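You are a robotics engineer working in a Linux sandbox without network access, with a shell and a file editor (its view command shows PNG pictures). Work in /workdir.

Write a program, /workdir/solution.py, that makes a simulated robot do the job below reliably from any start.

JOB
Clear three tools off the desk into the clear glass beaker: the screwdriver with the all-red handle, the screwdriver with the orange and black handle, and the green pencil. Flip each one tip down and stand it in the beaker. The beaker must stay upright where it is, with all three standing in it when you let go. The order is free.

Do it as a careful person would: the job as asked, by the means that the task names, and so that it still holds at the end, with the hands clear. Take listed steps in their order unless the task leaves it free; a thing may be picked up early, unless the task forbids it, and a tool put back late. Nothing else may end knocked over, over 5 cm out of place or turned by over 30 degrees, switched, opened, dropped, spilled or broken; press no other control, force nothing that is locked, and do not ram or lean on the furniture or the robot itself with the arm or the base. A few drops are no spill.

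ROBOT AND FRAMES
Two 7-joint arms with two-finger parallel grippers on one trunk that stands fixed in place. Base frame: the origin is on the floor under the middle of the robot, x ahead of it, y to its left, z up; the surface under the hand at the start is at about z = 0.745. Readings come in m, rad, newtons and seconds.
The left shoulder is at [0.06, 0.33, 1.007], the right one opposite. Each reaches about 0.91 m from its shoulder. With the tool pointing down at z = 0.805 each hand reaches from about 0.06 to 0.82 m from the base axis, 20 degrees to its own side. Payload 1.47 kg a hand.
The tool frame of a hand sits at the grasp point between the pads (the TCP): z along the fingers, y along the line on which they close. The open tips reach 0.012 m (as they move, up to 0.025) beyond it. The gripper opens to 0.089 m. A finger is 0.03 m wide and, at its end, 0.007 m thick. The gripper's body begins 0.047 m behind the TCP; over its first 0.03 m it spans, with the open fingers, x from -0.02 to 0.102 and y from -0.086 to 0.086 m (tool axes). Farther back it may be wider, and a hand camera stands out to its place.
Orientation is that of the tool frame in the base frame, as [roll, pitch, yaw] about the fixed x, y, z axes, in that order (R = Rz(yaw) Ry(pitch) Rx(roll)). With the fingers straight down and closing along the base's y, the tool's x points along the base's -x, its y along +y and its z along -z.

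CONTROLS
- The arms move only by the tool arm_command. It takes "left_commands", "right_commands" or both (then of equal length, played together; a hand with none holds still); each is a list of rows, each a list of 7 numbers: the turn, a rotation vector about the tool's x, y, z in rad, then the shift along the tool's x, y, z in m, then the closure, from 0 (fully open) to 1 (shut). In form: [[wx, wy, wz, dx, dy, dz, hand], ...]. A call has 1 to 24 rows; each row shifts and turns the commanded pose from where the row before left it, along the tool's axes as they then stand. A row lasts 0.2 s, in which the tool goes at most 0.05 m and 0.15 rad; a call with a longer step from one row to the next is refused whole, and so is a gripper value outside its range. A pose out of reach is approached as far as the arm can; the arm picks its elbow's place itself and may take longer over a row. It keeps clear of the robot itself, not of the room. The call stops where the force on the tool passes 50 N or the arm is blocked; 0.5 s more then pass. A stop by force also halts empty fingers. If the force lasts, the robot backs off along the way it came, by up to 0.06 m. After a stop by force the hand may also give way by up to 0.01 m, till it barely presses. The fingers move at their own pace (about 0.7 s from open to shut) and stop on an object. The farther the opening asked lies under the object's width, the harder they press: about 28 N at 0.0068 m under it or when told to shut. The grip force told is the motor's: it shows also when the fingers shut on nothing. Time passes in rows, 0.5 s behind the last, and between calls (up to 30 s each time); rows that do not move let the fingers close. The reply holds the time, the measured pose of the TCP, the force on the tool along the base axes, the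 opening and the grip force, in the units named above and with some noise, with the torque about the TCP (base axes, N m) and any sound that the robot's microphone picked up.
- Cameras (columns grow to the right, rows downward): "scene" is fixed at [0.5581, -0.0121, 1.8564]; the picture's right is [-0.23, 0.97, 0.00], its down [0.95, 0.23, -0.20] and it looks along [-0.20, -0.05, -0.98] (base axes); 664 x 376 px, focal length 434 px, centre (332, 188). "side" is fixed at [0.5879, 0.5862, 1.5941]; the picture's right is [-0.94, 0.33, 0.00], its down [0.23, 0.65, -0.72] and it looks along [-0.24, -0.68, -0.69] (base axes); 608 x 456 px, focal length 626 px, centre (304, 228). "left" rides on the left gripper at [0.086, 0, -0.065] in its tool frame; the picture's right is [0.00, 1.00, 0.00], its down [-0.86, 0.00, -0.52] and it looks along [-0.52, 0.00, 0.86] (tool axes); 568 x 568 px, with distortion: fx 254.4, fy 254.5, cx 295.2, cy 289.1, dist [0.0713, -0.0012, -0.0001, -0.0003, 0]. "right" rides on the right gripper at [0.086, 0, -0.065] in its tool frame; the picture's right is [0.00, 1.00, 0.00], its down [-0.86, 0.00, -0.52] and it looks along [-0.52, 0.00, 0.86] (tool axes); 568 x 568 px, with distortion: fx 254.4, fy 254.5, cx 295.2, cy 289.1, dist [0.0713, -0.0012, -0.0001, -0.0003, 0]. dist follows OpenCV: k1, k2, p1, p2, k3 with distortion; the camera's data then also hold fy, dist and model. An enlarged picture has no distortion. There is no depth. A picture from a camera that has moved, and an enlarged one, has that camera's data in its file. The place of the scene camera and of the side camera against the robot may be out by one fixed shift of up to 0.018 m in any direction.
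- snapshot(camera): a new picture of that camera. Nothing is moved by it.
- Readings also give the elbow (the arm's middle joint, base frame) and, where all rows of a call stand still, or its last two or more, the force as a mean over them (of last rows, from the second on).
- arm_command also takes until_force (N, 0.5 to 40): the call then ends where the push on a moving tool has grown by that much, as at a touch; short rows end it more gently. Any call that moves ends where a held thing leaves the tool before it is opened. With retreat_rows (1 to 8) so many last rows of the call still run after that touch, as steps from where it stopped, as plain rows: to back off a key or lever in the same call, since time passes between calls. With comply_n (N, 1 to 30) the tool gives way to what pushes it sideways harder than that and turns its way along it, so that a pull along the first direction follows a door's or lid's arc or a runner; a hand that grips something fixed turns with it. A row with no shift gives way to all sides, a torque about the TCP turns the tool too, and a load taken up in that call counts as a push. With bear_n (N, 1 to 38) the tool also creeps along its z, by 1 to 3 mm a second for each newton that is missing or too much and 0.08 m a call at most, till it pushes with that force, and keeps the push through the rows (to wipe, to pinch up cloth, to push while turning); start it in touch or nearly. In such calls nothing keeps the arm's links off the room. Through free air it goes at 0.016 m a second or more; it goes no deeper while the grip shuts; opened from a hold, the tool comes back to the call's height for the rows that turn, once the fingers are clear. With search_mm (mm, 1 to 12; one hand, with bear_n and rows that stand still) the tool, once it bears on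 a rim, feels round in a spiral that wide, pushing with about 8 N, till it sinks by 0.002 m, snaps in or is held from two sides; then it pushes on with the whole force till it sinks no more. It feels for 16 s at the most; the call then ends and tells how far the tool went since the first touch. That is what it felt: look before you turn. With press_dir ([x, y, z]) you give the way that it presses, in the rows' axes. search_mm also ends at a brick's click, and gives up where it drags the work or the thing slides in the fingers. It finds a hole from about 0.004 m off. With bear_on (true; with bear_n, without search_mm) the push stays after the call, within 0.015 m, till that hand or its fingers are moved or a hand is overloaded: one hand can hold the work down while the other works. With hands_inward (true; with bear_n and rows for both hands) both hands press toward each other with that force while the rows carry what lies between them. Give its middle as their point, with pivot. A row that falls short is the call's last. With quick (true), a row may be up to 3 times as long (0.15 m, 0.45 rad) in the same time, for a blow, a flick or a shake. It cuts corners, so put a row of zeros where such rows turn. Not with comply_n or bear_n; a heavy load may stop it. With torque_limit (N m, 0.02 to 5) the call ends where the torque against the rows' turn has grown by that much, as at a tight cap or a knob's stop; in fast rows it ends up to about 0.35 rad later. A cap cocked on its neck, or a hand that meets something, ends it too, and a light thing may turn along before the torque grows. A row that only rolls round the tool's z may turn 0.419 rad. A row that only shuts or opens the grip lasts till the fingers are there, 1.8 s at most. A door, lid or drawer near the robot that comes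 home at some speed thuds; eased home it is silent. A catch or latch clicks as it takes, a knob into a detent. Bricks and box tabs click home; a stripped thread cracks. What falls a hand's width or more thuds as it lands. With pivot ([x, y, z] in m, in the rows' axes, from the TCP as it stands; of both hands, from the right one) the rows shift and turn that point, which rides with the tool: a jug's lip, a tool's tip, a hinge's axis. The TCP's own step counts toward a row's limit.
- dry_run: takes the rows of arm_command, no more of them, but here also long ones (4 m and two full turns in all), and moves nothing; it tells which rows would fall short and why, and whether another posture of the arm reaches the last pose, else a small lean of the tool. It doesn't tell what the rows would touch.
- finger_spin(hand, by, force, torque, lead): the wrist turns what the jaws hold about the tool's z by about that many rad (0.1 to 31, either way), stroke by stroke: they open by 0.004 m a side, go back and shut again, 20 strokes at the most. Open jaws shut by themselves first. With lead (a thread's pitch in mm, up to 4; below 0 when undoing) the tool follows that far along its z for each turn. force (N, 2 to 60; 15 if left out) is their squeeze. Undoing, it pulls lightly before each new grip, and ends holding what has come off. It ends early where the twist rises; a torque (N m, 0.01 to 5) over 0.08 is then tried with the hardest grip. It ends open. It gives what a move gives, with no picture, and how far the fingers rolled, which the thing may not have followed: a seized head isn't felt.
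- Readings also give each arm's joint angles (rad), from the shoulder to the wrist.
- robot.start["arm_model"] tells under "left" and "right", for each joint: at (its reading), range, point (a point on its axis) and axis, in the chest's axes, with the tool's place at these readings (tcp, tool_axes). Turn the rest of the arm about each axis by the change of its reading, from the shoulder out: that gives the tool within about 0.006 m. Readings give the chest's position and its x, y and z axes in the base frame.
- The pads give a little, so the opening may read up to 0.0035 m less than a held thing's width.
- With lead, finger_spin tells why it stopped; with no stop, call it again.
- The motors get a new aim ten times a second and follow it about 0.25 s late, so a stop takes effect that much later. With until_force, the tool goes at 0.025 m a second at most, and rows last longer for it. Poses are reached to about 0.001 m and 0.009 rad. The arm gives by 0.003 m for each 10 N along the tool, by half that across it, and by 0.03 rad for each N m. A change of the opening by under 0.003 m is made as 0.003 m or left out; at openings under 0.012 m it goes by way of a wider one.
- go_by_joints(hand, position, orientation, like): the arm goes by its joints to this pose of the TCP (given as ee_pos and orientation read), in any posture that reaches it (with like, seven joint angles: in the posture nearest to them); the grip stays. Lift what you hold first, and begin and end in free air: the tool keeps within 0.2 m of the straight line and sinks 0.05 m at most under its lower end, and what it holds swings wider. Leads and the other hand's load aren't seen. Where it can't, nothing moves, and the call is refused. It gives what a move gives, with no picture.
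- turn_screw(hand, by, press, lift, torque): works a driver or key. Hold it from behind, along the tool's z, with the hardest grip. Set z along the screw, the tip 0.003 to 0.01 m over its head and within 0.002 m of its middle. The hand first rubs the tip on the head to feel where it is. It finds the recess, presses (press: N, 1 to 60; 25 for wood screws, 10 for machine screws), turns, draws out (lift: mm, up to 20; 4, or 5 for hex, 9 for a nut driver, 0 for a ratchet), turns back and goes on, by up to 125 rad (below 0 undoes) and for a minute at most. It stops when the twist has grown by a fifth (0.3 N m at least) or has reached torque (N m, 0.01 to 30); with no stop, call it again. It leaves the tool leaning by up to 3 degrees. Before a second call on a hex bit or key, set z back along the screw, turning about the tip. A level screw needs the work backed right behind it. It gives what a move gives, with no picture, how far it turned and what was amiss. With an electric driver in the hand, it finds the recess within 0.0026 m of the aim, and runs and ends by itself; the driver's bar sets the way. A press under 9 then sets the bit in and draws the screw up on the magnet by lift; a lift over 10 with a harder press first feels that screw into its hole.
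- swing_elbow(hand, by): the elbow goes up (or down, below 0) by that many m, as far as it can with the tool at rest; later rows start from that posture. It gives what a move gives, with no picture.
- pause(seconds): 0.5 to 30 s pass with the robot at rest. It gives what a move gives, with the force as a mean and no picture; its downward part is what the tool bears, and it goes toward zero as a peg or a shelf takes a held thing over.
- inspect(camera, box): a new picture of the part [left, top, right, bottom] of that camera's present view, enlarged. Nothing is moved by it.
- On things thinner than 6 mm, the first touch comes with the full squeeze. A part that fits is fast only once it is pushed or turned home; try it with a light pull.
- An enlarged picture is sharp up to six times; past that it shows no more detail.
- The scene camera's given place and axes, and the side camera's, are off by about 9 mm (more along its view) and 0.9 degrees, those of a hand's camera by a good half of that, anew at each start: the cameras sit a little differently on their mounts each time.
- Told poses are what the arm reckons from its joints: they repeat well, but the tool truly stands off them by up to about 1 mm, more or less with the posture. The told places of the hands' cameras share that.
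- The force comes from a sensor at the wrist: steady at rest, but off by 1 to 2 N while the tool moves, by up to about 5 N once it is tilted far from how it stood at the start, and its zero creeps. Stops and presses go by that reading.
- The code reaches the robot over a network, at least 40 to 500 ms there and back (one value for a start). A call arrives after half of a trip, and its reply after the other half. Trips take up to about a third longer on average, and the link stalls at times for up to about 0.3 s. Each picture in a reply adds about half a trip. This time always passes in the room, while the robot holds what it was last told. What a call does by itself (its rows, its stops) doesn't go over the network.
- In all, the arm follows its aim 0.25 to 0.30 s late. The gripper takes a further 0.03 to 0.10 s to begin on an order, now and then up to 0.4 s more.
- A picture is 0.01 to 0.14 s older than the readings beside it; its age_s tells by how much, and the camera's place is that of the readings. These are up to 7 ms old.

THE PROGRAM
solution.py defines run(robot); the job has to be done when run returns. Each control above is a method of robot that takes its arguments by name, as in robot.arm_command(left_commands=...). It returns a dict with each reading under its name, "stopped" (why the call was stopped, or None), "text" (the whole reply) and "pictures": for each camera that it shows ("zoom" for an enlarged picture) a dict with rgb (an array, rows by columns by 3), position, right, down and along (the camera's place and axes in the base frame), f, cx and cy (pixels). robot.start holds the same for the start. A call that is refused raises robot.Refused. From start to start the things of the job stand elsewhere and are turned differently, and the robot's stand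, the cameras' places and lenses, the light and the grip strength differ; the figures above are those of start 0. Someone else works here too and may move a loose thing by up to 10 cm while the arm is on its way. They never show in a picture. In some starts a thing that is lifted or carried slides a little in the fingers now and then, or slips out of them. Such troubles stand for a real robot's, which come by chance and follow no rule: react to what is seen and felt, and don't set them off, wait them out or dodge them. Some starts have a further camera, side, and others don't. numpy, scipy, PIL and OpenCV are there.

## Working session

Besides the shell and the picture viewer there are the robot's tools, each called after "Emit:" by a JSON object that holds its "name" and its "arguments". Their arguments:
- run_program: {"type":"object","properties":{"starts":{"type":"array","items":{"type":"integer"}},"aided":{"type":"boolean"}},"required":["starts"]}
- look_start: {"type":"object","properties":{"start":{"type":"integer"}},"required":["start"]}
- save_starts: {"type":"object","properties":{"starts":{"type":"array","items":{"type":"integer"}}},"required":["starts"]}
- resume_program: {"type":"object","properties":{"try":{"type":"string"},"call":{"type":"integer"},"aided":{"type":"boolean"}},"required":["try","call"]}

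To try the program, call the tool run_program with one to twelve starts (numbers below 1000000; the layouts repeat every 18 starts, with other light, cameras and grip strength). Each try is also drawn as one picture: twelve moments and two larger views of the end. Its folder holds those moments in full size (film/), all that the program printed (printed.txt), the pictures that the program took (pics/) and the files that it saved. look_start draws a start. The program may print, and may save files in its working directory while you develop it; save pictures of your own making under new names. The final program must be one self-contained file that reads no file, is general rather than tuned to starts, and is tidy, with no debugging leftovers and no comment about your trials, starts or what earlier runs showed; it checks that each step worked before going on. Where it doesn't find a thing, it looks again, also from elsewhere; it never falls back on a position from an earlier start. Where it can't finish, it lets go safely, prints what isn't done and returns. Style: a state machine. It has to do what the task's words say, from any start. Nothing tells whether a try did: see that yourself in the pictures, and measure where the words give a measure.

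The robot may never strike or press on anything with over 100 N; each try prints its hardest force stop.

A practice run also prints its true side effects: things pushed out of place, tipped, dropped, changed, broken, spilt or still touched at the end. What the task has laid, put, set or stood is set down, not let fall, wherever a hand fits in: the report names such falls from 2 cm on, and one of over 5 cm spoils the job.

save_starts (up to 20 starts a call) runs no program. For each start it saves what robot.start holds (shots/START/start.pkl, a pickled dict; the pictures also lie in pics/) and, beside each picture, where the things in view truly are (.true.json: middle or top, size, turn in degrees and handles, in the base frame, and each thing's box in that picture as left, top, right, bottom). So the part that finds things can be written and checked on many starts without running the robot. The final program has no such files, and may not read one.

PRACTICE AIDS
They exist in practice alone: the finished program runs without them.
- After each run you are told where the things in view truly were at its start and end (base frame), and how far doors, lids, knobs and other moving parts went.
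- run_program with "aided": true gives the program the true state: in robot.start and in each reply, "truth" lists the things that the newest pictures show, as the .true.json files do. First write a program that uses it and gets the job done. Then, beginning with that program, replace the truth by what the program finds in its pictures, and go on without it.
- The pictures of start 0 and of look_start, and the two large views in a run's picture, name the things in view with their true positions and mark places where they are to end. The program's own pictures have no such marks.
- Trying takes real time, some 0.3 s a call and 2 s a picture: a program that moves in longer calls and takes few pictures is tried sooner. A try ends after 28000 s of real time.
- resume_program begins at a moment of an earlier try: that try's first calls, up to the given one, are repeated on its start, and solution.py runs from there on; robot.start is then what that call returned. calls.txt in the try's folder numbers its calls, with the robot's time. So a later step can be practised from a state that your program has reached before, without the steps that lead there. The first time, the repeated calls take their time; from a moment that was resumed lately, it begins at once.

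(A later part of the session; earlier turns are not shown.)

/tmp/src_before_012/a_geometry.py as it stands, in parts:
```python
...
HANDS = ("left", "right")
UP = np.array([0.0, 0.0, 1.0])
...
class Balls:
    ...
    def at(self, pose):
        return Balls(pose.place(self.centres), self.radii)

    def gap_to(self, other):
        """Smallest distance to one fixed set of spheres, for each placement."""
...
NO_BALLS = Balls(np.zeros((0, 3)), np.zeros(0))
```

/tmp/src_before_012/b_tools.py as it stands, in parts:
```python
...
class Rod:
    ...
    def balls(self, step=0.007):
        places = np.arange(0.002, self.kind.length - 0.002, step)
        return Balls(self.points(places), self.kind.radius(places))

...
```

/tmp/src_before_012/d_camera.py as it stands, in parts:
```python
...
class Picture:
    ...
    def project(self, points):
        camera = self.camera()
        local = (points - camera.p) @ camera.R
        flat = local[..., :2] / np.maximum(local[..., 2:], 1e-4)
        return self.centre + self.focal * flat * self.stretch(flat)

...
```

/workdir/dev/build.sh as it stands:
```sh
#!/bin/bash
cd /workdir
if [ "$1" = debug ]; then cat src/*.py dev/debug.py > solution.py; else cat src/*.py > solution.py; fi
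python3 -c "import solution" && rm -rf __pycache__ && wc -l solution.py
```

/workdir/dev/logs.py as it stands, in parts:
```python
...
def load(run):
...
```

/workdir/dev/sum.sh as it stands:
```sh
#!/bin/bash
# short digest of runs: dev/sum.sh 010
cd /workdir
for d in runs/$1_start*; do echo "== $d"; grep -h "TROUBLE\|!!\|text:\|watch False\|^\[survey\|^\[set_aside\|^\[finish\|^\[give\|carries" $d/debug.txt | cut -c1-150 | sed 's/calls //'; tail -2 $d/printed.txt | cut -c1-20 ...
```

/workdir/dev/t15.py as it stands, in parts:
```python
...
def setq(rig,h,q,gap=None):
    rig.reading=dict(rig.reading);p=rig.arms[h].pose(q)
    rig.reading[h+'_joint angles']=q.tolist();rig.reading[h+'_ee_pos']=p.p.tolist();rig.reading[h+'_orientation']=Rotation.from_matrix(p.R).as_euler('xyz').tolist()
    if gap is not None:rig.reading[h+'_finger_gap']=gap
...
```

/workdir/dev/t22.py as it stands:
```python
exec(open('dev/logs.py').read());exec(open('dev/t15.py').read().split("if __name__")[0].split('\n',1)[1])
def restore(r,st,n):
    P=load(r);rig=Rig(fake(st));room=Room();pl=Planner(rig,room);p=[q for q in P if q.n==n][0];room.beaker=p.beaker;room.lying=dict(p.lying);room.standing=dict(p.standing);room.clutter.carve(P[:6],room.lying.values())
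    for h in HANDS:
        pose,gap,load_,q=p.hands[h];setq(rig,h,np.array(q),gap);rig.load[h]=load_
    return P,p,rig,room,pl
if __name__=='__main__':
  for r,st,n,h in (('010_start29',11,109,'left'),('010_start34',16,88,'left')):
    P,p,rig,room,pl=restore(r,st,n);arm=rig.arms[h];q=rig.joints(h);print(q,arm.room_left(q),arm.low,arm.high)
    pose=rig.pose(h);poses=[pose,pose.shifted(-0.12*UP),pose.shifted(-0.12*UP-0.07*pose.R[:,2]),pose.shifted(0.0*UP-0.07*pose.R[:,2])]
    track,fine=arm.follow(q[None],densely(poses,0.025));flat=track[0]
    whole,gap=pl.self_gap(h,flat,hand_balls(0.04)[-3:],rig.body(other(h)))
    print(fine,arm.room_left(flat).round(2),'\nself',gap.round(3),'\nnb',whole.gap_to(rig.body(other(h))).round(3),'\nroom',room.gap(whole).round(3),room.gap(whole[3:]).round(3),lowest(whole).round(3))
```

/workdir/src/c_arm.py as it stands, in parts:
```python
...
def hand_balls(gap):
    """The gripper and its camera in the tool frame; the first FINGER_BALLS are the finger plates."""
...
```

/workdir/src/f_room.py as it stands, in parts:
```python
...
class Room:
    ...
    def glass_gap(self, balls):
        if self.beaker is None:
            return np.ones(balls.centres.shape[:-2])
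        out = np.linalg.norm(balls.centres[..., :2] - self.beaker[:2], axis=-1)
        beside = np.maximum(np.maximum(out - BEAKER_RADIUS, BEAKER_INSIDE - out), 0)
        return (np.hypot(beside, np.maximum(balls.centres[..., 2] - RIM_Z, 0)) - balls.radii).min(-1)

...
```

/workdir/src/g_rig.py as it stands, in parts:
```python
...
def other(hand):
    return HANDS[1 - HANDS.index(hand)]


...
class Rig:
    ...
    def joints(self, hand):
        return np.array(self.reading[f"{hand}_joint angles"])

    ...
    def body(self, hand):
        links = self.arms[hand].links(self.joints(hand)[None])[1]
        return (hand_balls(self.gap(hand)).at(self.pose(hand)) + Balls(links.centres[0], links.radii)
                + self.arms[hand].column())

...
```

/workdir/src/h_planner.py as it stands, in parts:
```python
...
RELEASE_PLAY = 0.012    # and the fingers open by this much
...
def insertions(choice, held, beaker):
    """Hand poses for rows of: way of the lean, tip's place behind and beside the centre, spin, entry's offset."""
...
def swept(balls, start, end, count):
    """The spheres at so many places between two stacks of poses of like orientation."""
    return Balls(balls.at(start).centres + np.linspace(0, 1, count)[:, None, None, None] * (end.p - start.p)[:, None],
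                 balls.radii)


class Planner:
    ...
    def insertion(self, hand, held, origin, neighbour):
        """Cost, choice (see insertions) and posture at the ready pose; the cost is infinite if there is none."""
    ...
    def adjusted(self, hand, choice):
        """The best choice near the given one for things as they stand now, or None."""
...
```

```bash
cd /workdir && cat runs/016_start87/debug.txt | cut -c1-260 | tail -60; cat runs/016_start87/printed.txt | cut -c1-300
```

```text
    beaker err [-2.7 -1.2] ['gre err [-1.1 -2.2 -0.8] lean 28 az -5 (true tilt 63 foot 0.753)', 'ora err [-3.2  1.7 -1.9] lean 23 az 118 (true tilt 66 foot 0.749)']
    again red err [-0.3 -1.6 -0.3] lean 90 az -167 (true tilt 90 foot 0.74) q 0.94 d 0.0022
[choose] calls 98-106 t=195 cpu=5.6 mem=498
    red right [-10.  -4.] 0.135 0.037 -1 gap 0.0142 carries 3
    again red err [-0.4 -1.6 -0.7] lean 89 az -167 (true tilt 90 foot 0.74) q 0.94 d 0.0019
[reach] calls 107-109 t=206 cpu=0.2 mem=498
    again red err [-0.5 -1.2  0.3] lean 89 az -167 (true tilt 90 foot 0.74) q 0.87 d 0.0019
    again red err [-0.8 -0.7 -0.4] lean 90 az -167 (true tilt 90 foot 0.74) q 0.69 d 0.0017
[take] calls 110-117 t=219 cpu=0.3 mem=498
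    gap 0.0229 held [-0.1318 -0.     -0.0018] [0.9851 0.     0.1718]
[lift] calls 118-120 t=224 cpu=0.2 mem=498
    held [-0.1322  0.0003  0.0055] [ 0.9925 -0.0137  0.1216] red err [-1.8 -1.5 -0.9] lean 87 az -166 (true tilt 90 foot 0.978)
[carry] calls 121-120 t=224 cpu=0.0 mem=498
   call 124 stopped: stopped in row 7 (right hand): the force on the tool changed by as much as was asked; the  [-0.2, -0.1, 0.0] 0.0211
    again red err [ 0.9  0.3 -2.4] lean 89 az 66 (true tilt 90 foot 0.743) q 0.90 d 0.0076
[set_aside] calls 121-129 t=246 cpu=1.9 mem=498
[choose] calls 130-129 t=246 cpu=0.7 mem=498
    red left [30.  0.] 0.15 0.047 1 gap 0.0453 carries 0
    again red err [-0.4  0.5 -2.2] lean 90 az 66 (true tilt 90 foot 0.743) q 0.97 d 0.0017
[reach] calls 130-134 t=254 cpu=0.2 mem=498
    again red err [ 1.   1.1 -1.4] lean 90 az 66 (true tilt 90 foot 0.743) q 0.97 d 0.0023
    again red err [ 1.2  1.3 -1.5] lean 90 az 66 (true tilt 90 foot 0.743) q 0.92 d 0.0008
[take] calls 135-142 t=267 cpu=0.3 mem=498
    gap 0.022 held [ 0.1311 -0.      0.0972] [-0.8681  0.     -0.4964]
[lift] calls 143-145 t=272 cpu=0.2 mem=498
    held [0.1316 0.0003 0.0946] [-0.8747 -0.0027 -0.4846] red err [1.2 2.3 1. ] lean 91 az 66 (true tilt 90 foot 0.983)
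[carry] calls 146-146 t=279 cpu=0.5 mem=498
    watch True [ 0.1332 -0.0002  0.0963] [-0.8698 -0.004  -0.4934] red err [-0.6  1.5  1. ] lean 9 az -103 (true tilt 9 foot 0.982) beaker err [ 1.5 -1.7] marks [0.87 0.61] [0.57, 0.0]
[aim] calls 147-151 t=286 cpu=1.6 mem=498
    watch True [ 0.1301 -0.0002  0.098 ] [-0.8604 -0.005  -0.5096] red err [-0.8  0.9  2.6] lean 12 az -117 (true tilt 13 foot 0.886) beaker err [ 1.4 -1.6] marks [0.82 0.75] [0.6, 0.0]
    watch True [ 0.1306 -0.      0.0982] [-0.8606 -0.0028 -0.5093] red err [-0.9  0.3  2.1] lean 14 az -119 (true tilt 14 foot 0.864) beaker err [ 1.3 -1.8] marks [0.74 0.74] [0.61, 0.0]
    watch True [ 0.1308 -0.0001  0.0976] [-0.864  -0.0084 -0.5034] red err [-1.3  1.1  1.9] lean 14 az -116 (true tilt 14 foot 0.813) beaker err [ 1.4 -1.6] marks [0.57 0.62] [0.59, 0.04]
   call 160 stopped: stopped in row 8 (left hand): the force on the tool changed by as much as was asked; the c [-0.4, -0.7, 0.2] 0.022
   TROUBLE insert Trouble("the left hand did not get through (stopped in row 8 (left hand): the force on the tool changed by as much as was asked; the commanded pose now lies on the row's line, as far along as the tool got)")
[insert] calls 152-160 t=296 cpu=2.3 mem=498
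   !! dry left hand would fall short: row 4, 5 (row 4: the arm is stretched; short by 0.018 m and 0.0 rad; no clear posture reaches the last pose from here; it does with the tool turned by [-0.07, -0.471, 0.209
   !! dry left hand would fall short: row 4, 5 (row 4: the arm is stretched; short by 0.011 m and 0.0 rad; no clear posture reaches the last pose from here; it does with the tool turned by [-0.07, -0.471, 0.209
   !! dry left hand would fall short: row 5 (row 5: the arm is stretched; short by 0.05 m and 0.0 rad; no clear posture reaches the last pose from here; it does with the tool turned by [-0.07, -0.471, 0.209] ra
   !! dry left hand would fall short: row 2, 3, 4, 5 (row 2: the arm is stretched; short by 0.013 m and 0.0 rad; no clear posture reaches the last pose from here; it does with the tool turned by [-0.297, -0.192
   !! dry left hand would fall short: row 3, 4, 5 (row 3: the arm is stretched; short by 0.01 m and 0.0 rad; no clear posture reaches the last pose from here; it does with the tool turned by [-0.297, -0.192, 0.
   !! dry left hand would fall short: row 3, 4, 5 (row 3: the arm is stretched; short by 0.046 m and 0.0 rad; no clear posture reaches the last pose from here; it does with the tool turned by [-0.297, -0.192, 0
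   !! dry left hand would fall short: row 5 (row 5: the arm is stretched; short by 0.033 m and 0.0 rad; no clear posture reaches the last pose from here; it does with the tool turned by [-0.07, -0.471, 0.209] r
[recover] calls 161-169 t=303 cpu=0.1 mem=498
   !! moved glass beaker [0.408, -0.041, 0.8] [0.389, -0.055, 0.8] 0
[survey] calls 170-178 t=320 cpu=5.2 mem=498
    [ 0.3886 -0.0553  0.755 ] beaker err [-0.4 -0.3] [] standing ['gre err [ 0.4 -0.4 -1.7] lean 28 az -54 (true tilt 64 foot 0.752)', 'ora err [-0.8  3.1  0.3] lean 24 az 77 (true tilt 65 foot 0.75)']
[carry] calls 179-181 t=332 cpu=0.7 mem=498
    watch True [0.1306 0.0001 0.0987] [-0.8604 -0.0086 -0.5095] red err [ 0.2 -2.   1.7] lean 16 az -178 (true tilt 15 foot 0.981) beaker err [ 0.8 -0.9] marks [0.89 0.86] [0.82, 0.0]
[aim] calls 182-186 t=339 cpu=1.6 mem=498
    watch True [0.1311 0.0011 0.0979] [-0.8638 -0.0143 -0.5037] red err [ 0.7 -1.1  2.1] lean 15 az -176 (true tilt 15 foot 0.884) beaker err [ 0.6 -1. ] marks [0.72 0.83] [0.79, 0.0]
    watch True [0.1311 0.0002 0.0976] [-0.8625 -0.0079 -0.506 ] red err [-0.  -1.6  1.8] lean 15 az -178 (true tilt 15 foot 0.866) beaker err [ 0.6 -0.9] marks [0.72 0.88] [0.78, 0.0]
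    watch True [ 0.1297 -0.0004  0.0987] [-0.8588 -0.0061 -0.5123] red err [ 0.3 -1.1  2.2] lean 15 az -179 (true tilt 15 foot 0.813) beaker err [ 0.5 -0.6] marks [0.76 0.85] [0.72, 0.23]
   call 196 stopped: stopped in row 11 (left hand): the force on the tool changed by as much as was asked; the  [-1.0, -0.5, 0.1] 0.0217
[insert] calls 187-196 t=353 cpu=2.2 mem=498
    choice [-3.1782  0.0111  0.0137  1.7323  0.01  ] tip [ 0.012  -0.0147  0.0022] cost [1.0509]
[release] calls 197-200 t=361 cpu=0.1 mem=498
[check] calls 201-207 t=370 cpu=3.4 mem=498
    beaker err [ 0.5 -0.6] ['gre err [-1.1 -1.1 -0.9] lean 29 az -52 (true tilt 64 foot 0.752)', 'ora err [ 0.6  5.6 -2.3] lean 24 az 79 (true tilt 65 foot 0.75)', 'red err [-0.9  0.   1. ] lean 23 az 180 (true tilt 23 foot 0.749)']
[choose] calls 208-207 t=370 cpu=0.0 mem=498
[finish] calls 208-209 t=380 cpu=0.0 mem=498
insert: the left hand did not get through (stopped in row 8 (left hand): the force on the tool changed by as much as was asked; the commanded pose now lies on the row's line, as far along as the tool got)
All three tools stand tip down in the beaker.
```

```bash
cd /workdir && dev/sum.sh 016 | cut -c1-170 | grep -v "^\[survey" | head -90
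```

```text
== runs/016_start76
    gre left [0. 0.] 0.09 0.031 1 gap 0.0447 carries 3
   TROUBLE set_aside Trouble('the left hand did not get through (stopped in row 14 (left hand): the held thing left the tool; the commanded pose is no
[set_aside] 33-34 t=84 cpu=1.6 mem=460
    gre left [20.  0.] 0.14 0.031 1 gap 0.0451 carries 0
    ora left [25.  0.] 0.16 0.057 1 gap 0.0212 carries 0
   !! swing left True off 0.13 [ 0.22  0.37  0.36  1.57  0.79  1.39 -2.48] [ 0.02 -0.1   0.34  2.04  0.48  1.3  -1.89] [ 0.15 -0.1   0.22  2.05  0.47 
   TROUBLE lift Trouble('the left hand did not get through (stopped in row 5 (left hand): the held thing left the tool; the commanded pose is now the 
    ora left [20.  4.] 0.168 0.057 1 gap 0.0116 carries 0
   !! swing left True off 0.10 [ 0.2  -0.64  0.03  2.46  0.2   0.87  0.69] [ 0.74 -0.04 -0.34  1.98  0.36  1.24 -1.95] [ 0.65 -0.04 -0.25  1.98  0.37 
   !! swing right True off 0.08 [-0.35 -0.58 -0.37  2.53  0.69  1.57 -2.55] [-0.27  0.09  0.24  1.84  0.52  0.94 -0.75] [-0.2   0.09  0.16  1.84  0.53
    red right [ 0. -4.] 0.115 0.037 -1 gap 0.0153 carries 3
[set_aside] 203-212 t=418 cpu=1.7 mem=513
    red right [30.  0.] 0.15 0.047 1 gap 0.0453 carries 0
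[finish] 258-259 t=502 cpu=0.0 mem=513
The orange and black screwdriver has slipped out of the fingers.
All three tools stand tip down in the beaker.
== runs/016_start78
    gre right [15.  0.] 0.14 0.031 1 gap 0.0253 carries 0
   !! swing right True off 0.10 [ 0.63 -0.34 -0.09  2.05 -0.53  1.28 -2.13] [ 0.92  0.1   0.16  1.75 -1.    0.98 -1.65] [ 0.83  0.1   0.26  1.74 -1.  
    ora right [30.  0.] 0.16 0.057 1 gap 0.0468 carries 0
   !! swing left False off 0.67 [-0.   -0.91  0.08  2.2  -0.24  1.06 -2.21] [-0.03 -1.32  0.26  2.16 -0.17  1.29 -2.02] [ 0.64 -1.14  0.25  2.11 -0.69
    red right [-10.   0.] 0.125 0.037 -1 gap 0.0139 carries 3
[set_aside] 127-135 t=237 cpu=1.5 mem=505
    red right [30.  0.] 0.15 0.047 1 gap 0.0453 carries 0
[finish] 178-180 t=312 cpu=0.0 mem=505
All three tools stand tip down in the beaker.
== runs/016_start81
    gre left [10.  0.] 0.14 0.031 1 gap 0.0456 carries 0
   call 33 text: ['heard: thud, thud']
   TROUBLE carry Trouble('the left arm was stopped on its way (stopped (left hand): the held thing left the tool; the commanded pose is now the measur
    gre right [20.  0.] 0.14 0.031 1 gap 0.0451 carries 0
   !! swing right True off 0.11 [ 0.59 -0.25  0.54  2.13 -0.19  1.38  2.07] [ 0.64  0.1   0.36  1.69 -0.81  1.02 -1.83] [ 0.53  0.1   0.47  1.7  -0.82
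    ora right [30.  0.] 0.16 0.057 1 gap 0.0217 carries 0
    red right [15. -4.] 0.14 0.032 1 gap 0.0065 carries 0
   !! swing right True off 0.09 [ 0.88  0.25 -0.57  1.71  0.04  0.97  0.1 ] [ 0.71 -0.11 -0.4   1.94  0.86  1.05  0.37] [ 0.8  -0.12 -0.48  1.94  0.85
[finish] 187-188 t=405 cpu=0.0 mem=482
The green pencil has slipped out of the fingers.
All three tools stand tip down in the beaker.
== runs/016_start83
    gre right [20.  0.] 0.14 0.031 1 gap 0.0451 carries 0
    ora left [30.  0.] 0.16 0.057 1 gap 0.0468 carries 0
   TROUBLE take Trouble('the orange and black screwdriver has been moved')
    ora left [30.  0.] 0.16 0.057 1 gap 0.0468 carries 0
    red right [ 0. -4.] 0.115 0.037 -1 gap 0.0128 carries 3
[set_aside] 148-157 t=322 cpu=2.4 mem=508
    red left [30.  0.] 0.15 0.047 1 gap 0.0453 carries 0
[finish] 203-204 t=402 cpu=0.0 mem=508
take: the orange and black screwdriver has been moved
All three tools stand tip down in the beaker.
== runs/016_start87
    gre right [20.  0.] 0.14 0.031 1 gap 0.0451 carries 0
   !! refused go_by_joints it found no way there; nothing moved
   !! refused go_by_joints it found no way there; nothing moved
   !! refused go_by_joints it found no way there; nothing moved
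   !! refused go_by_joints it found no way there; nothing moved
   !! swing right True off 0.11 [ 0.34 -0.23  0.22  2.06 -1.34  0.52 -0.91] [ 0.65 -0.13  0.24  1.95 -0.85  1.1  -1.77] [ 0.54 -0.14  0.34  1.95 -0.83
   !! swing right True off 0.11 [ 0.06 -0.32  0.17  2.18 -1.83 -0.05 -0.05] [ 0.65 -0.13  0.24  1.95 -0.85  1.1  -1.77] [ 0.54 -0.14  0.34  1.95 -0.83
    ora right [15.  0.] 0.152 0.057 1 gap 0.0155 carries 0
    red right [-10.  -4.] 0.135 0.037 -1 gap 0.0142 carries 3
[set_aside] 121-129 t=246 cpu=1.9 mem=498
    red left [30.  0.] 0.15 0.047 1 gap 0.0453 carries 0
   TROUBLE insert Trouble("the left hand did not get through (stopped in row 8 (left hand): the force on the tool changed by as much as was asked; the
   !! dry left hand would fall short: row 4, 5 (row 4: the arm is stretched; short by 0.018 m and 0.0 rad; no clear posture reaches the last pose from
   !! dry left hand would fall short: row 4, 5 (row 4: the arm is stretched; short by 0.011 m and 0.0 rad; no clear posture reaches the last pose from
   !! dry left hand would fall short: row 5 (row 5: the arm is stretched; short by 0.05 m and 0.0 rad; no clear posture reaches the last pose from her
   !! dry left hand would fall short: row 2, 3, 4, 5 (row 2: the arm is stretched; short by 0.013 m and 0.0 rad; no clear posture reaches the last pos
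   !! dry left hand would fall short: row 3, 4, 5 (row 3: the arm is stretched; short by 0.01 m and 0.0 rad; no clear posture reaches the last pose fr
   !! dry left hand would fall short: row 3, 4, 5 (row 3: the arm is stretched; short by 0.046 m and 0.0 rad; no clear posture reaches the last pose f
   !! dry left hand would fall short: row 5 (row 5: the arm is stretched; short by 0.033 m and 0.0 rad; no clear posture reaches the last pose from he
   !! moved glass beaker [0.408, -0.041, 0.8] [0.389, -0.055, 0.8] 0
[finish] 208-209 t=380 cpu=0.0 mem=498
insert: the left hand did not get through (stopped in row 8 (left hand): the force on the tool changed by as much as was asked; the commanded pose now lies on the row's l
All three tools stand tip down in the beaker.
== runs/016_start90
    gre right [10.  0.] 0.13 0.031 1 gap 0.0092 carries 0
   !! refused go_by_joints it found no way there; nothing moved
   !! refused go_by_joints it found no way there; nothing moved
    ora left [15.  0.] 0.152 0.057 1 gap 0.0237 carries 0
    red right [-10.  -4.] 0.115 0.047 -1 gap 0.0164 carries 3
   !! swing right True off 0.12 [ 0.57  0.9  -0.94  0.78  0.58  1.85  2.87] [ 0.72  0.11 -0.23  1.66  0.3   1.27  0.49] [ 0.82  0.12 -0.34  1.65  0.32
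[set_aside] 132-141 t=292 cpu=2.6 mem=505
    red right [30.  0.] 0.15 0.047 1 gap 0.0453 carries 0
[finish] 184-185 t=379 cpu=0.0 mem=505
All three tools stand tip down in the beaker.
```

```bash
cd /workdir && sed -n 150,172p runs/016_start87/calls.txt | cut -c1-330; ls runs/016_start87/pics | tail -32; ls runs/016_start87/film
```

```text
150 283.4 s dry_run
151 285.9 s arm_command
152 286.0 s snapshot
153 286.3 s snapshot
154 289.0 s arm_command
155 289.1 s snapshot
156 289.4 s snapshot
157 293.0 s arm_command
158 293.2 s snapshot
159 293.4 s snapshot
160 296.5 s arm_command
161 296.8 s dry_run
162 297.0 s dry_run
163 297.1 s dry_run
164 297.3 s dry_run
165 297.5 s dry_run
166 297.6 s dry_run
167 297.8 s dry_run
168 297.9 s dry_run
169 302.6 s arm_command
170 306.0 s go_by_joints
171 308.9 s go_by_joints
172 310.1 s arm_command
192_right.json
192_right.png
193_left.json
193_left.png
209_right.json
209_right.png
212_right.json
212_right.png
214_right.json
214_right.png
220_right.json
220_right.png
221_left.json
221_left.png
224_right.json
224_right.png
225_left.json
225_left.png
227_right.json
227_right.png
228_left.json
228_left.png
230_right.json
230_right.png
231_left.json
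231_left.png
239_right.json
239_right.png
243_left.json
243_left.png
245_right.json
245_right.png
00_0s.png
01_20s.png
02_63s.png
03_82s.png
04_103s.png
05_123s.png
06_155s.png
07_186s.png
08_224s.png
09_263s.png
10_335s.png
11_380s.png
```

View /workdir/runs/016_start87/film.png

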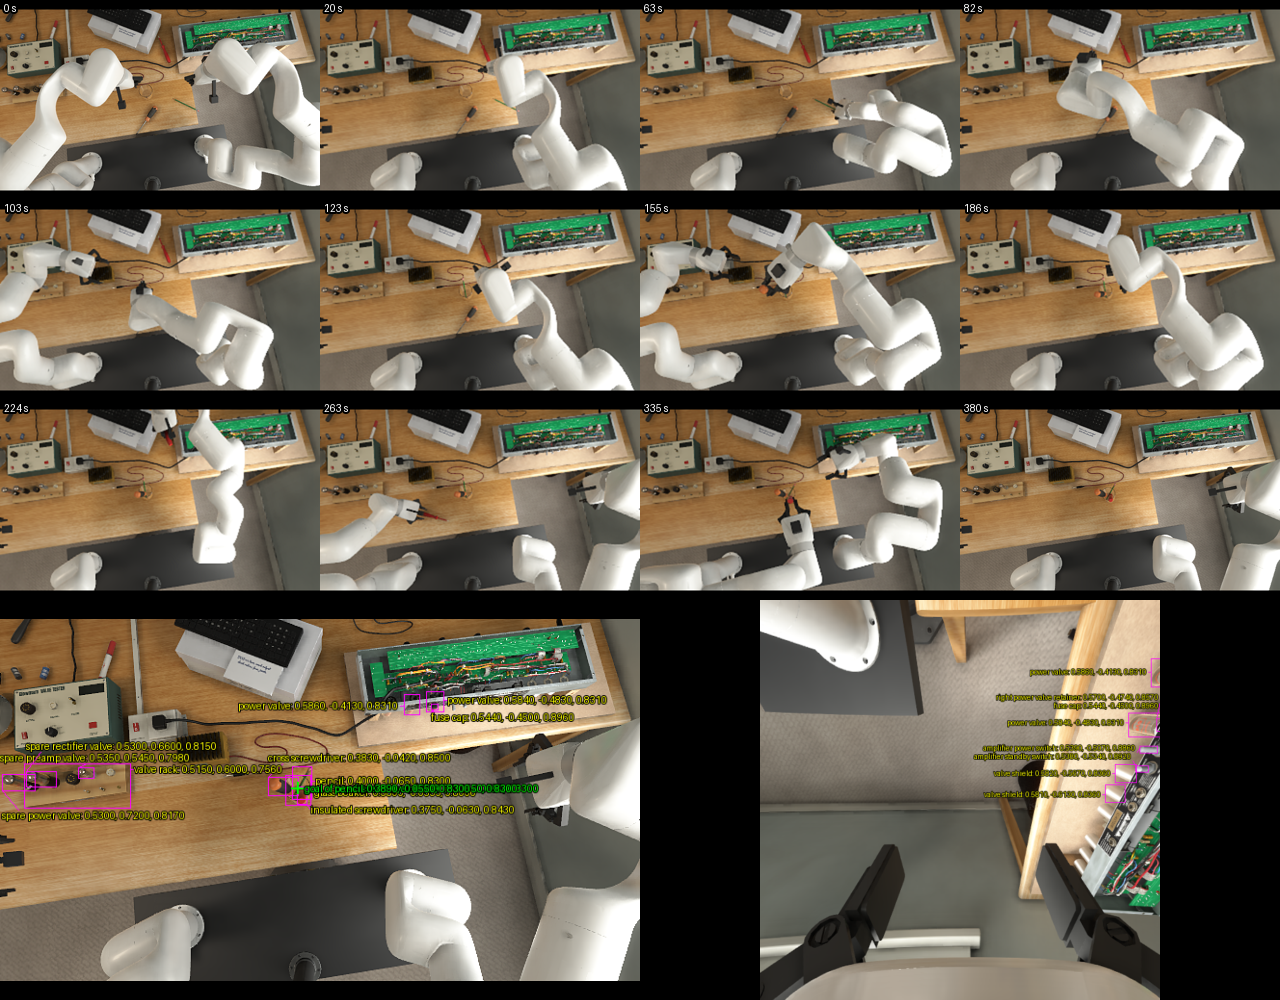

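```bash
cd /workdir && cat > dev/t40.py <<'E'
exec(open('dev/logs.py').read())
P=load('016_start87')
ims=[]
for p in P:
    if 152<=p.n<=159:
        print(p.n,p.hand,p.file,p.state,{k:(t['centre'],t.get('tilt')) for k,t in p.T.items() if k in('pencil','glass beaker','cross screwdriver','insulated screwdriver')},p.hands['left'][3])
        if p.n in (155,156,158,159):
            pose,gap,held,q=p.hands['left'];rod=held.at(pose)
            m=p.project((p.beaker+0.1*UP)[None])[0];x,y=int(m[0]),int(m[1])
            x=np.clip(x-100,0,368);y=np.clip(y-100,0,368)
            ims.append(cv2.resize(p.rgb[y:y+200,x:x+200],None,fx=3,fy=3,interpolation=cv2.INTER_CUBIC)[...,::-1])
cv2.imwrite('dev/m.png',np.vstack([np.hstack(ims[:2]),np.hstack(ims[2:])]))
E
python3 dev/t40.py
```

```text
152 right runs/016_start87/pics/186_right.png insert {'insulated screwdriver': ([0.404, -0.078, 0.982], 13), 'glass beaker': ([0.408, -0.041, 0.8], 0), 'cross screwdriver': ([0.397, -0.034, 0.85], 66), 'pencil': ([0.423, -0.037, 0.831], 63)} [0.518 0.632 0.052 1.077 0.684 1.944 1.196]
153 left runs/016_start87/pics/187_left.png insert {'insulated screwdriver': ([0.404, -0.078, 0.982], 13), 'glass beaker': ([0.408, -0.041, 0.8], 0), 'cross screwdriver': ([0.397, -0.034, 0.85], 66), 'pencil': ([0.423, -0.037, 0.831], 63)} [0.518 0.632 0.052 1.077 0.684 1.944 1.196]
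155 right runs/016_start87/pics/189_right.png insert {'insulated screwdriver': ([0.405, -0.077, 0.96], 14), 'glass beaker': ([0.408, -0.041, 0.8], 0), 'cross screwdriver': ([0.397, -0.034, 0.85], 66), 'pencil': ([0.423, -0.037, 0.831], 63)} [0.538 0.675 0.056 1.052 0.641 1.948 1.162]
156 left runs/016_start87/pics/190_left.png insert {'insulated screwdriver': ([0.405, -0.077, 0.96], 14), 'glass beaker': ([0.408, -0.041, 0.8], 0), 'cross screwdriver': ([0.397, -0.034, 0.85], 66), 'pencil': ([0.423, -0.037, 0.831], 63)} [0.538 0.675 0.056 1.052 0.641 1.948 1.162]
158 right runs/016_start87/pics/192_right.png insert {'insulated screwdriver': ([0.408, -0.072, 0.909], 14), 'glass beaker': ([0.408, -0.041, 0.8], 0), 'cross screwdriver': ([0.397, -0.034, 0.85], 66), 'pencil': ([0.423, -0.037, 0.831], 63)} [0.543 0.777 0.059 1.03  0.595 1.948 1.093]
159 left runs/016_start87/pics/193_left.png insert {'insulated screwdriver': ([0.408, -0.072, 0.909], 14), 'glass beaker': ([0.408, -0.041, 0.8], 0), 'cross screwdriver': ([0.397, -0.034, 0.85], 66), 'pencil': ([0.423, -0.037, 0.831], 63)} [0.543 0.777 0.059 1.03  0.595 1.948 1.093]
```

View /workdir/dev/m.png

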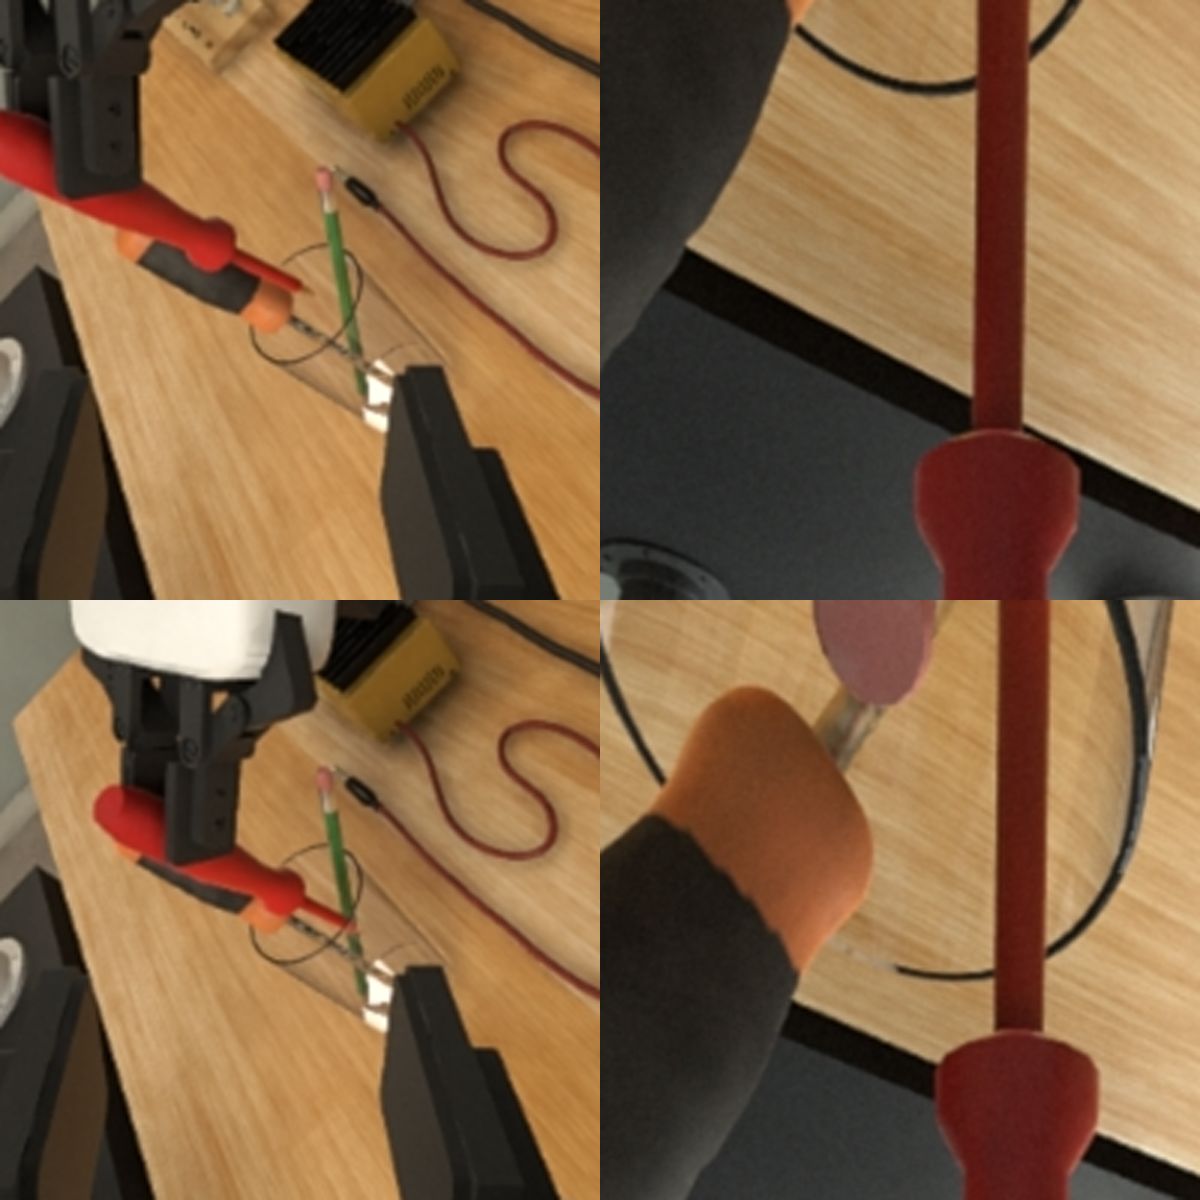

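```bash
cd /workdir && cat > solution.py <<'E'
def run(robot):
    s=robot.start
    print({k:s[k] for k in s if k.startswith('left_')}); print(s['text'][:600])
    r=robot.snapshot(camera='left');r=robot.snapshot(camera='right')
    for t in r['truth']:
        if t['name'] in('pencil','glass beaker','cross screwdriver','insulated screwdriver'):print(t)
    robot.inspect(camera='right',box=[150,150,420,420])
    print(robot.pause(seconds=1)['left_contact_force'])
E
```

```text
(no output)
```

Emit:
{"name": "resume_program", "arguments": {"try": "016_start87", "call": 160, "aided": true}}

```text
start 87: the program ran to its end; ended at 300 s after 4 calls; force stops 0; side effects: red driver is still touched; picture: runs/017_start87/film.png
truly, at the start (base frame, m): insulated screwdriver middle [0.678, -0.185, 0.755], turned 103.0 degrees; glass beaker middle [0.408, -0.041, 0.8], turned -10.0 degrees; cross screwdriver middle [0.252, -0.014, 0.76], turned 136.0 degrees; pencil middle [0.31, -0.261, 0.749], turned 55.0 degrees; fuse cap middle [0.544, -0.45, 0.896], turned -91.0 degrees; left power valve retainer middle [0.572, -0.404, 0.857], turned to -0.0 degrees (shut 0.0, open 14.0); speaker plug middle [0.478, 0.13, 0.752], turned -177.0 degrees; amplifier power switch middle [0.539, -0.507, 0.886], turned to -18.0 degrees (shut -18.0, open 18.0); rectifier valve middle [0.587, -0.347, 0.833], turned -91.0 degrees; speaker lead middle [0.524, -0.015, 0.748]; amplifier standby switch middle [0.538, -0.534, 0.892], turned to 18.0 degrees (shut -18.0, open 18.0); power valve middle [0.586, -0.413, 0.831], turned -91.0 degrees; dummy load middle [0.558, 0.21, 0.781], turned -90.0 degrees; amplifier cord middle [0.611, -0.028, 0.768]; power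 valve middle [0.584, -0.483, 0.831], turned -91.0 degrees; pine block middle [0.651, -0.315, 0.815], turned -94.0 degrees
truly, at the end (base frame, m): insulated screwdriver middle [0.408, -0.069, 0.879], turned 111.0 degrees; glass beaker middle [0.408, -0.041, 0.8], turned -10.0 degrees; cross screwdriver middle [0.397, -0.035, 0.85], turned -55.0 degrees; pencil middle [0.423, -0.036, 0.831], turned 175.0 degrees; speaker lead middle [0.524, -0.015, 0.748]; fuse cap middle [0.544, -0.45, 0.896], turned -91.0 degrees; amplifier cord middle [0.611, -0.028, 0.768]; rectifier valve middle [0.587, -0.347, 0.833], turned -91.0 degrees; speaker plug middle [0.478, 0.13, 0.752], turned -177.0 degrees; power valve middle [0.586, -0.413, 0.831], turned -91.0 degrees; pine block middle [0.651, -0.315, 0.815], turned -94.0 degrees; note pad middle [0.738, 0.022, 0.857], turned -121.0 degrees; dummy load middle [0.558, 0.21, 0.781], turned -90.0 degrees; amplifier chassis middle [0.636, -0.581, 0.858], turned -91.0 degrees
truly, parts that move: left power valve retainer turns from 0 (shut) to 14 (open) degrees: -0 at the start, -0 to -0 on the way, -0 at the end; amplifier power switch turns from -18 (shut) to 18 (open) degrees: -18 at the start, -18 to -18 on the way, -18 at the end; amplifier standby switch turns from -18 (shut) to 18 (open) degrees: 18 at the start, 18 to 18 on the way, 18 at the end; bench outlet switch turns from -12 (shut) to 12 (open) degrees: -12 at the start, -12 to -12 on the way, -12 at the end; test button slides from 0 (shut) to 2 (open) mm: -0 at the start, -0 to -0 on the way, -0 at the end
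{'left_ee_pos': [0.4192, -0.078, 0.9508], 'left_orientation': [-2.876, 0.843, 0.572], 'left_contact_force': [-0.4, -0.7, 0.5], 'left_moment': [0.1, -0.03, -0.1], 'left_finger_gap': 0.0229, 'left_gripper_force': 27.9, 'left_joint angles': [0.55, 0.775, 0.038, 1.103, 0.595, 1.885, 1.04], 'left_elbow': [0.266, 0.2019, 1.1801]}
time_s: 297.8
left_ee_pos: [0.4192, -0.078, 0.9508]
left_orientation: [-2.876, 0.843, 0.572]
left_contact_force: [-0.4, -0.7, 0.5]
left_moment: [0.1, -0.03, -0.1]
left_finger_gap: 0.0229
left_gripper_force: 27.9
left_joint angles: [0.55, 0.775, 0.038, 1.103, 0.595, 1.885, 1.04]
left_elbow: [0.266, 0.2019, 1.1801]
right_ee_pos: [0.4112, -0.2742, 1.039]
right_orientation: [-1.93, -0.847, 0.007]
right_contact_force: [0.0, -0.3, -0.1]
right_moment: [0.04, 0.0, 0.02]
right_finger_gap: 0.0471
right_gripper_force: 0.1
right_joint angles: [-0.276, -0.305, -0.264, 2.555, 1.164, 1.571, -1.588]
right_elb
{'name': 'insulated screwdriver', 'centre': [0.408, -0.069, 0.879], 'size': [0.023, 0.02, 0.19], 'yaw': 111.0, 'tilt': 15, 'foot_top_z': [0.783, 0.974]}
{'name': 'glass beaker', 'centre': [0.408, -0.041, 0.8], 'size': [0.072, 0.07, 0.11], 'yaw': -10.0, 'tilt': 0, 'foot_top_z': [0.745, 0.855]}
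{'name': 'cross screwdriver', 'centre': [0.397, -0.035, 0.85], 'size': [0.204, 0.034, 0.031], 'yaw': -55.0, 'tilt': 65, 'foot_top_z': [0.75, 0.95], 'handles': [[0.382, -0.014, 0.901]]}
{'name': 'pencil', 'centre': [0.423, -0.035, 0.831], 'size': [0.172, 0.008, 0.008], 'yaw': 175.0, 'tilt': 63, 'foot_top_z': [0.753, 0.909]}
[-0.5, -0.5, 0.2]
```

```bash
cd /workdir && dev/build.sh debug && ls runs/017_start87/pics && python3 - <<'E'
import cv2,glob,numpy as np
fs=sorted(glob.glob('/workdir/runs/017_start87/pics/*.png'))[-3:];print(fs)
ims=[cv2.resize(cv2.imread(f),(568,568)) for f in fs];cv2.imwrite('/workdir/dev/m.png',np.hstack(ims))
E
```

```text
1906 solution.py
192_left.json
192_left.png
193_right.json
193_right.png
194_zoom.json
194_zoom.png
['/workdir/runs/017_start87/pics/192_left.png', '/workdir/runs/017_start87/pics/193_right.png', '/workdir/runs/017_start87/pics/194_zoom.png']
```

View /workdir/dev/m.png

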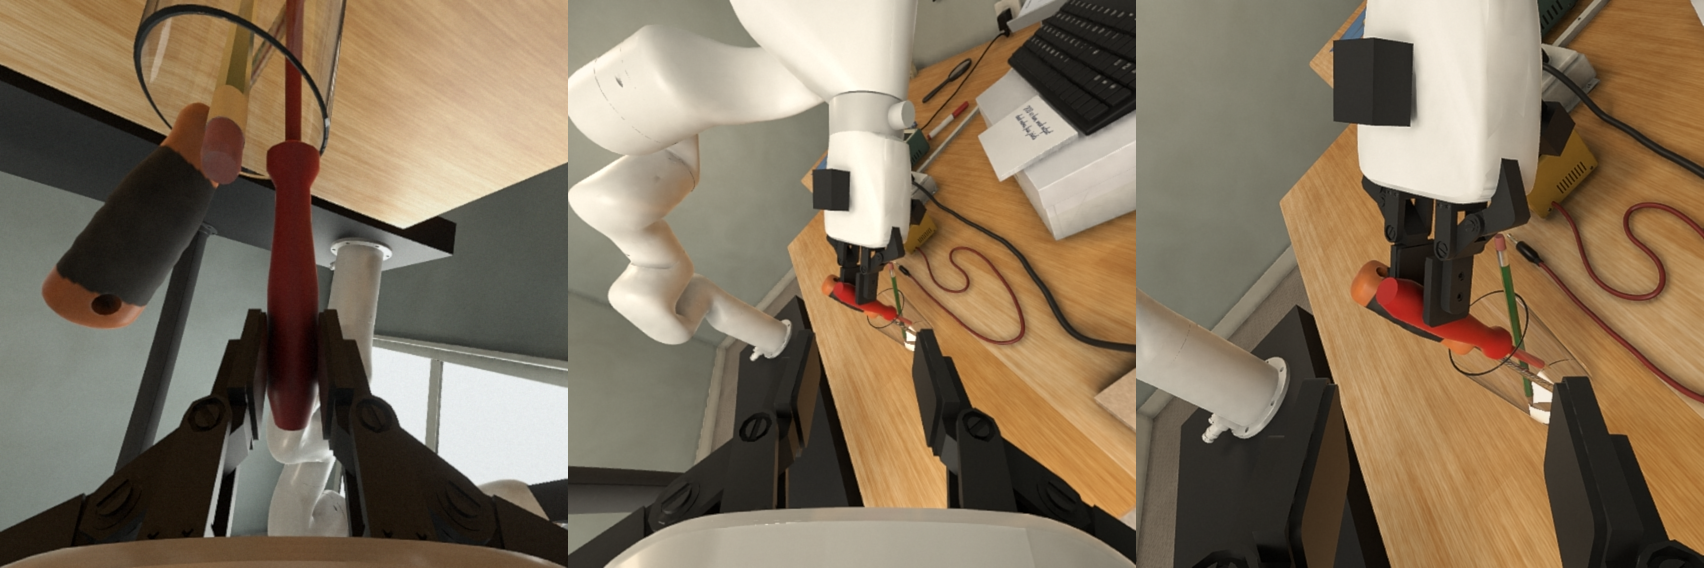

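```bash
cd /workdir && cat > dev/t41.py <<'E'
exec(open('dev/t22.py').read().split("if __name__=='__main__':\n  for r,st")[0])
for r in sys.argv[1:]:
    st=int(r.split('start')[1])%18;P=load(r);ns=[(p.n,[h for h in HANDS if p.hands[h][2]][0]) for p in P if p.state=='lift']
    ns=[(n,h) for (n,h) in ns if [q for q in P if q.n>n][0].state=='aim']
    _,p,rig,room,pl=restore(r,st,ns[0][0])
    for n,h in ns:
        p=[q for q in P if q.n==n][0];room.beaker=p.beaker;room.lying=dict(p.lying);room.standing=dict(p.standing)
        for hh in HANDS:
            pose,gap,load_,q=p.hands[hh];setq(rig,hh,np.array(q),gap);rig.load[hh]=load_
        held=rig.load[h];c,ch,q2=pl.insertion(h,held,rig.joints(h),rig.body(other(h)))
        if not np.isfinite(c):print(r,n,h,'NO INSERTION');continue
        setq(rig,h,q2)
        for k in range(3):
            c2=pl.adjusted(h,ch);ch=ch if c2 is None else c2
        way=insertions(ch[None],held,room.beaker);standing=sum((rod.balls(0.005) for rod in room.standing.values()),NO_BALLS)
        rod=swept(held.balls(0.002),way.seated,way.entry,40);hand=hand_balls(held.kind.width+RELEASE_PLAY)
        print(r,n,h,held.kind.name[:3],'cost %.1f glass %.1f nb %.1f around %.1f lean %.0f'%(c,1000*room.glass_gap(rod).min(),1000*rod.gap_to(standing).min(),1000*min(room.gap(swept(hand,way.seated,e,10),held.kind).min() for e in (way.entry,way.back)),np.degrees(np.arccos(held.at(way.seated[0]).axis[2]))),ch.round(3),c2 is not None,flush=True)
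E
cat dev/common.py | head -20; time python3 dev/t41.py 016_start87 016_start90 016_start76 016_start78 016_start81 016_start83
```

```text
import pickle,time,glob,json,os,sys
for f in sorted(glob.glob('src/[a-h]_*.py')): exec(open(f).read())
np.set_printoptions(precision=4,suppress=True,linewidth=200)
NAMES={'pencil':'pencil','red screwdriver':'insulated screwdriver','orange screwdriver':'cross screwdriver'}
def survey_pics(path):
    L=pickle.load(open(path,'rb'));lens={h:Lens() for h in HANDS};out=[];T={}
    for note,cam,data,truth,hands in L:
        for t in truth:T.setdefault(t['name'],t)
        if cam in HANDS:
            p,R,g=hands[cam];hb=hand_balls(g);hb=hb[hb.centres[:,0]<0.04]
            pic=Picture(data,lens[cam],NO_BALLS,hb.at(Pose(p,R)));pic.cam=cam;pic.note=note;pic.truth={t['name']:t for t in truth};out.append(pic)
    return out,lens,T
def true_lying(t):
    L={'p':0.172,'i':0.19,'c':0.204}[t['name'][0]]
    u=heading(np.radians(t['yaw']-(90 if t['name'][0]=='i' else 0)))
    return np.array(t['centre'])+u*L/2,-u
def cal_pics(st):
    pics,lens,T=survey_pics(f'runs/006_start{st}/log.pkl');c=pickle.load(open('dev/cal.pkl','rb'))[st]
    for h in HANDS:lens[h].offset,lens[h].wood=c[h]
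    return pics,lens,T
016_start87 29 right gre cost 0.8 glass 2.8 nb 1000.0 around 20.5 lean 21 [-0.042  0.014  0.007  1.476  0.014] True
016_start87 73 right ora cost 0.9 glass 2.9 nb 8.4 around 21.2 lean 16 [ 2.216  0.017  0.01  -2.578  0.008] True
016_start87 145 left red cost 4.4 glass 2.2 nb 5.8 around 11.6 lean 17 [-2.391  0.015  0.015  1.626  0.009] True
016_start90 30 right gre cost 5.1 glass 2.9 nb 1000.0 around 11.5 lean 19 [-0.208  0.011  0.01   1.516  0.011] True
016_start90 81 left ora cost 0.9 glass 3.0 nb 9.3 around 20.7 lean 17 [ 2.208  0.017  0.01  -1.133  0.003] True
016_start90 154 right red cost 1.7 glass 2.1 nb 6.2 around 21.5 lean 15 [-2.275  0.01   0.013  3.072  0.009] True
016_start76 66 left gre cost 0.9 glass 2.9 nb 1000.0 around 20.7 lean 21 [-0.03   0.014  0.008  1.466  0.012] True
016_start76 145 left ora cost 0.8 glass 2.9 nb 8.5 around 32.2 lean 16 [ 2.161  0.017  0.011 -0.961  0.007] True
016_start76 226 right red cost 3.4 glass 2.4 nb 6.7 around 19.8 lean 10 [2.432 0.    0.013 2.793 0.004] True
016_start78 30 right gre cost 0.8 glass 2.8 nb 1000.0 around 20.7 lean 21 [-0.025  0.014  0.007  1.607  0.009] True
016_start78 70 right ora cost 0.6 glass 2.9 nb 8.8 around 29.8 lean 16 [ 2.097  0.016  0.009 -2.417  0.   ] True
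016_start78 148 right red cost 2.5 glass 2.2 nb 4.7 around 31.7 lean 15 [-2.578  0.013  0.015 -2.765  0.007] True
016_start81 61 right gre cost 0.8 glass 2.8 nb 1000.0 around 21.1 lean 21 [-0.021  0.014  0.007  1.62   0.014] True
016_start81 100 right ora cost 0.6 glass 2.9 nb 8.7 around 29.6 lean 16 [ 2.063  0.016  0.009 -2.335  0.008] True
016_start81 158 right red cost 2.5 glass 2.4 nb 6.7 around 18.2 lean 14 [-2.288  0.011  0.016  2.939  0.002] True
016_start83 28 right gre cost 0.9 glass 2.8 nb 1000.0 around 21.1 lean 21 [-0.051  0.014  0.008  1.457 -0.002] True
016_start83 94 left ora cost 0.8 glass 2.9 nb 8.1 around 37.6 lean 15 [ 1.993  0.016  0.012 -0.377  0.015] True
016_start83 173 left red cost 4.3 glass 2.2 nb 3.1 around 18.7 lean 16 [-2.46   0.014  0.014  1.769  0.01 ] True
real	1m4.991s
user	1m25.069s
sys	0m1.712s
```

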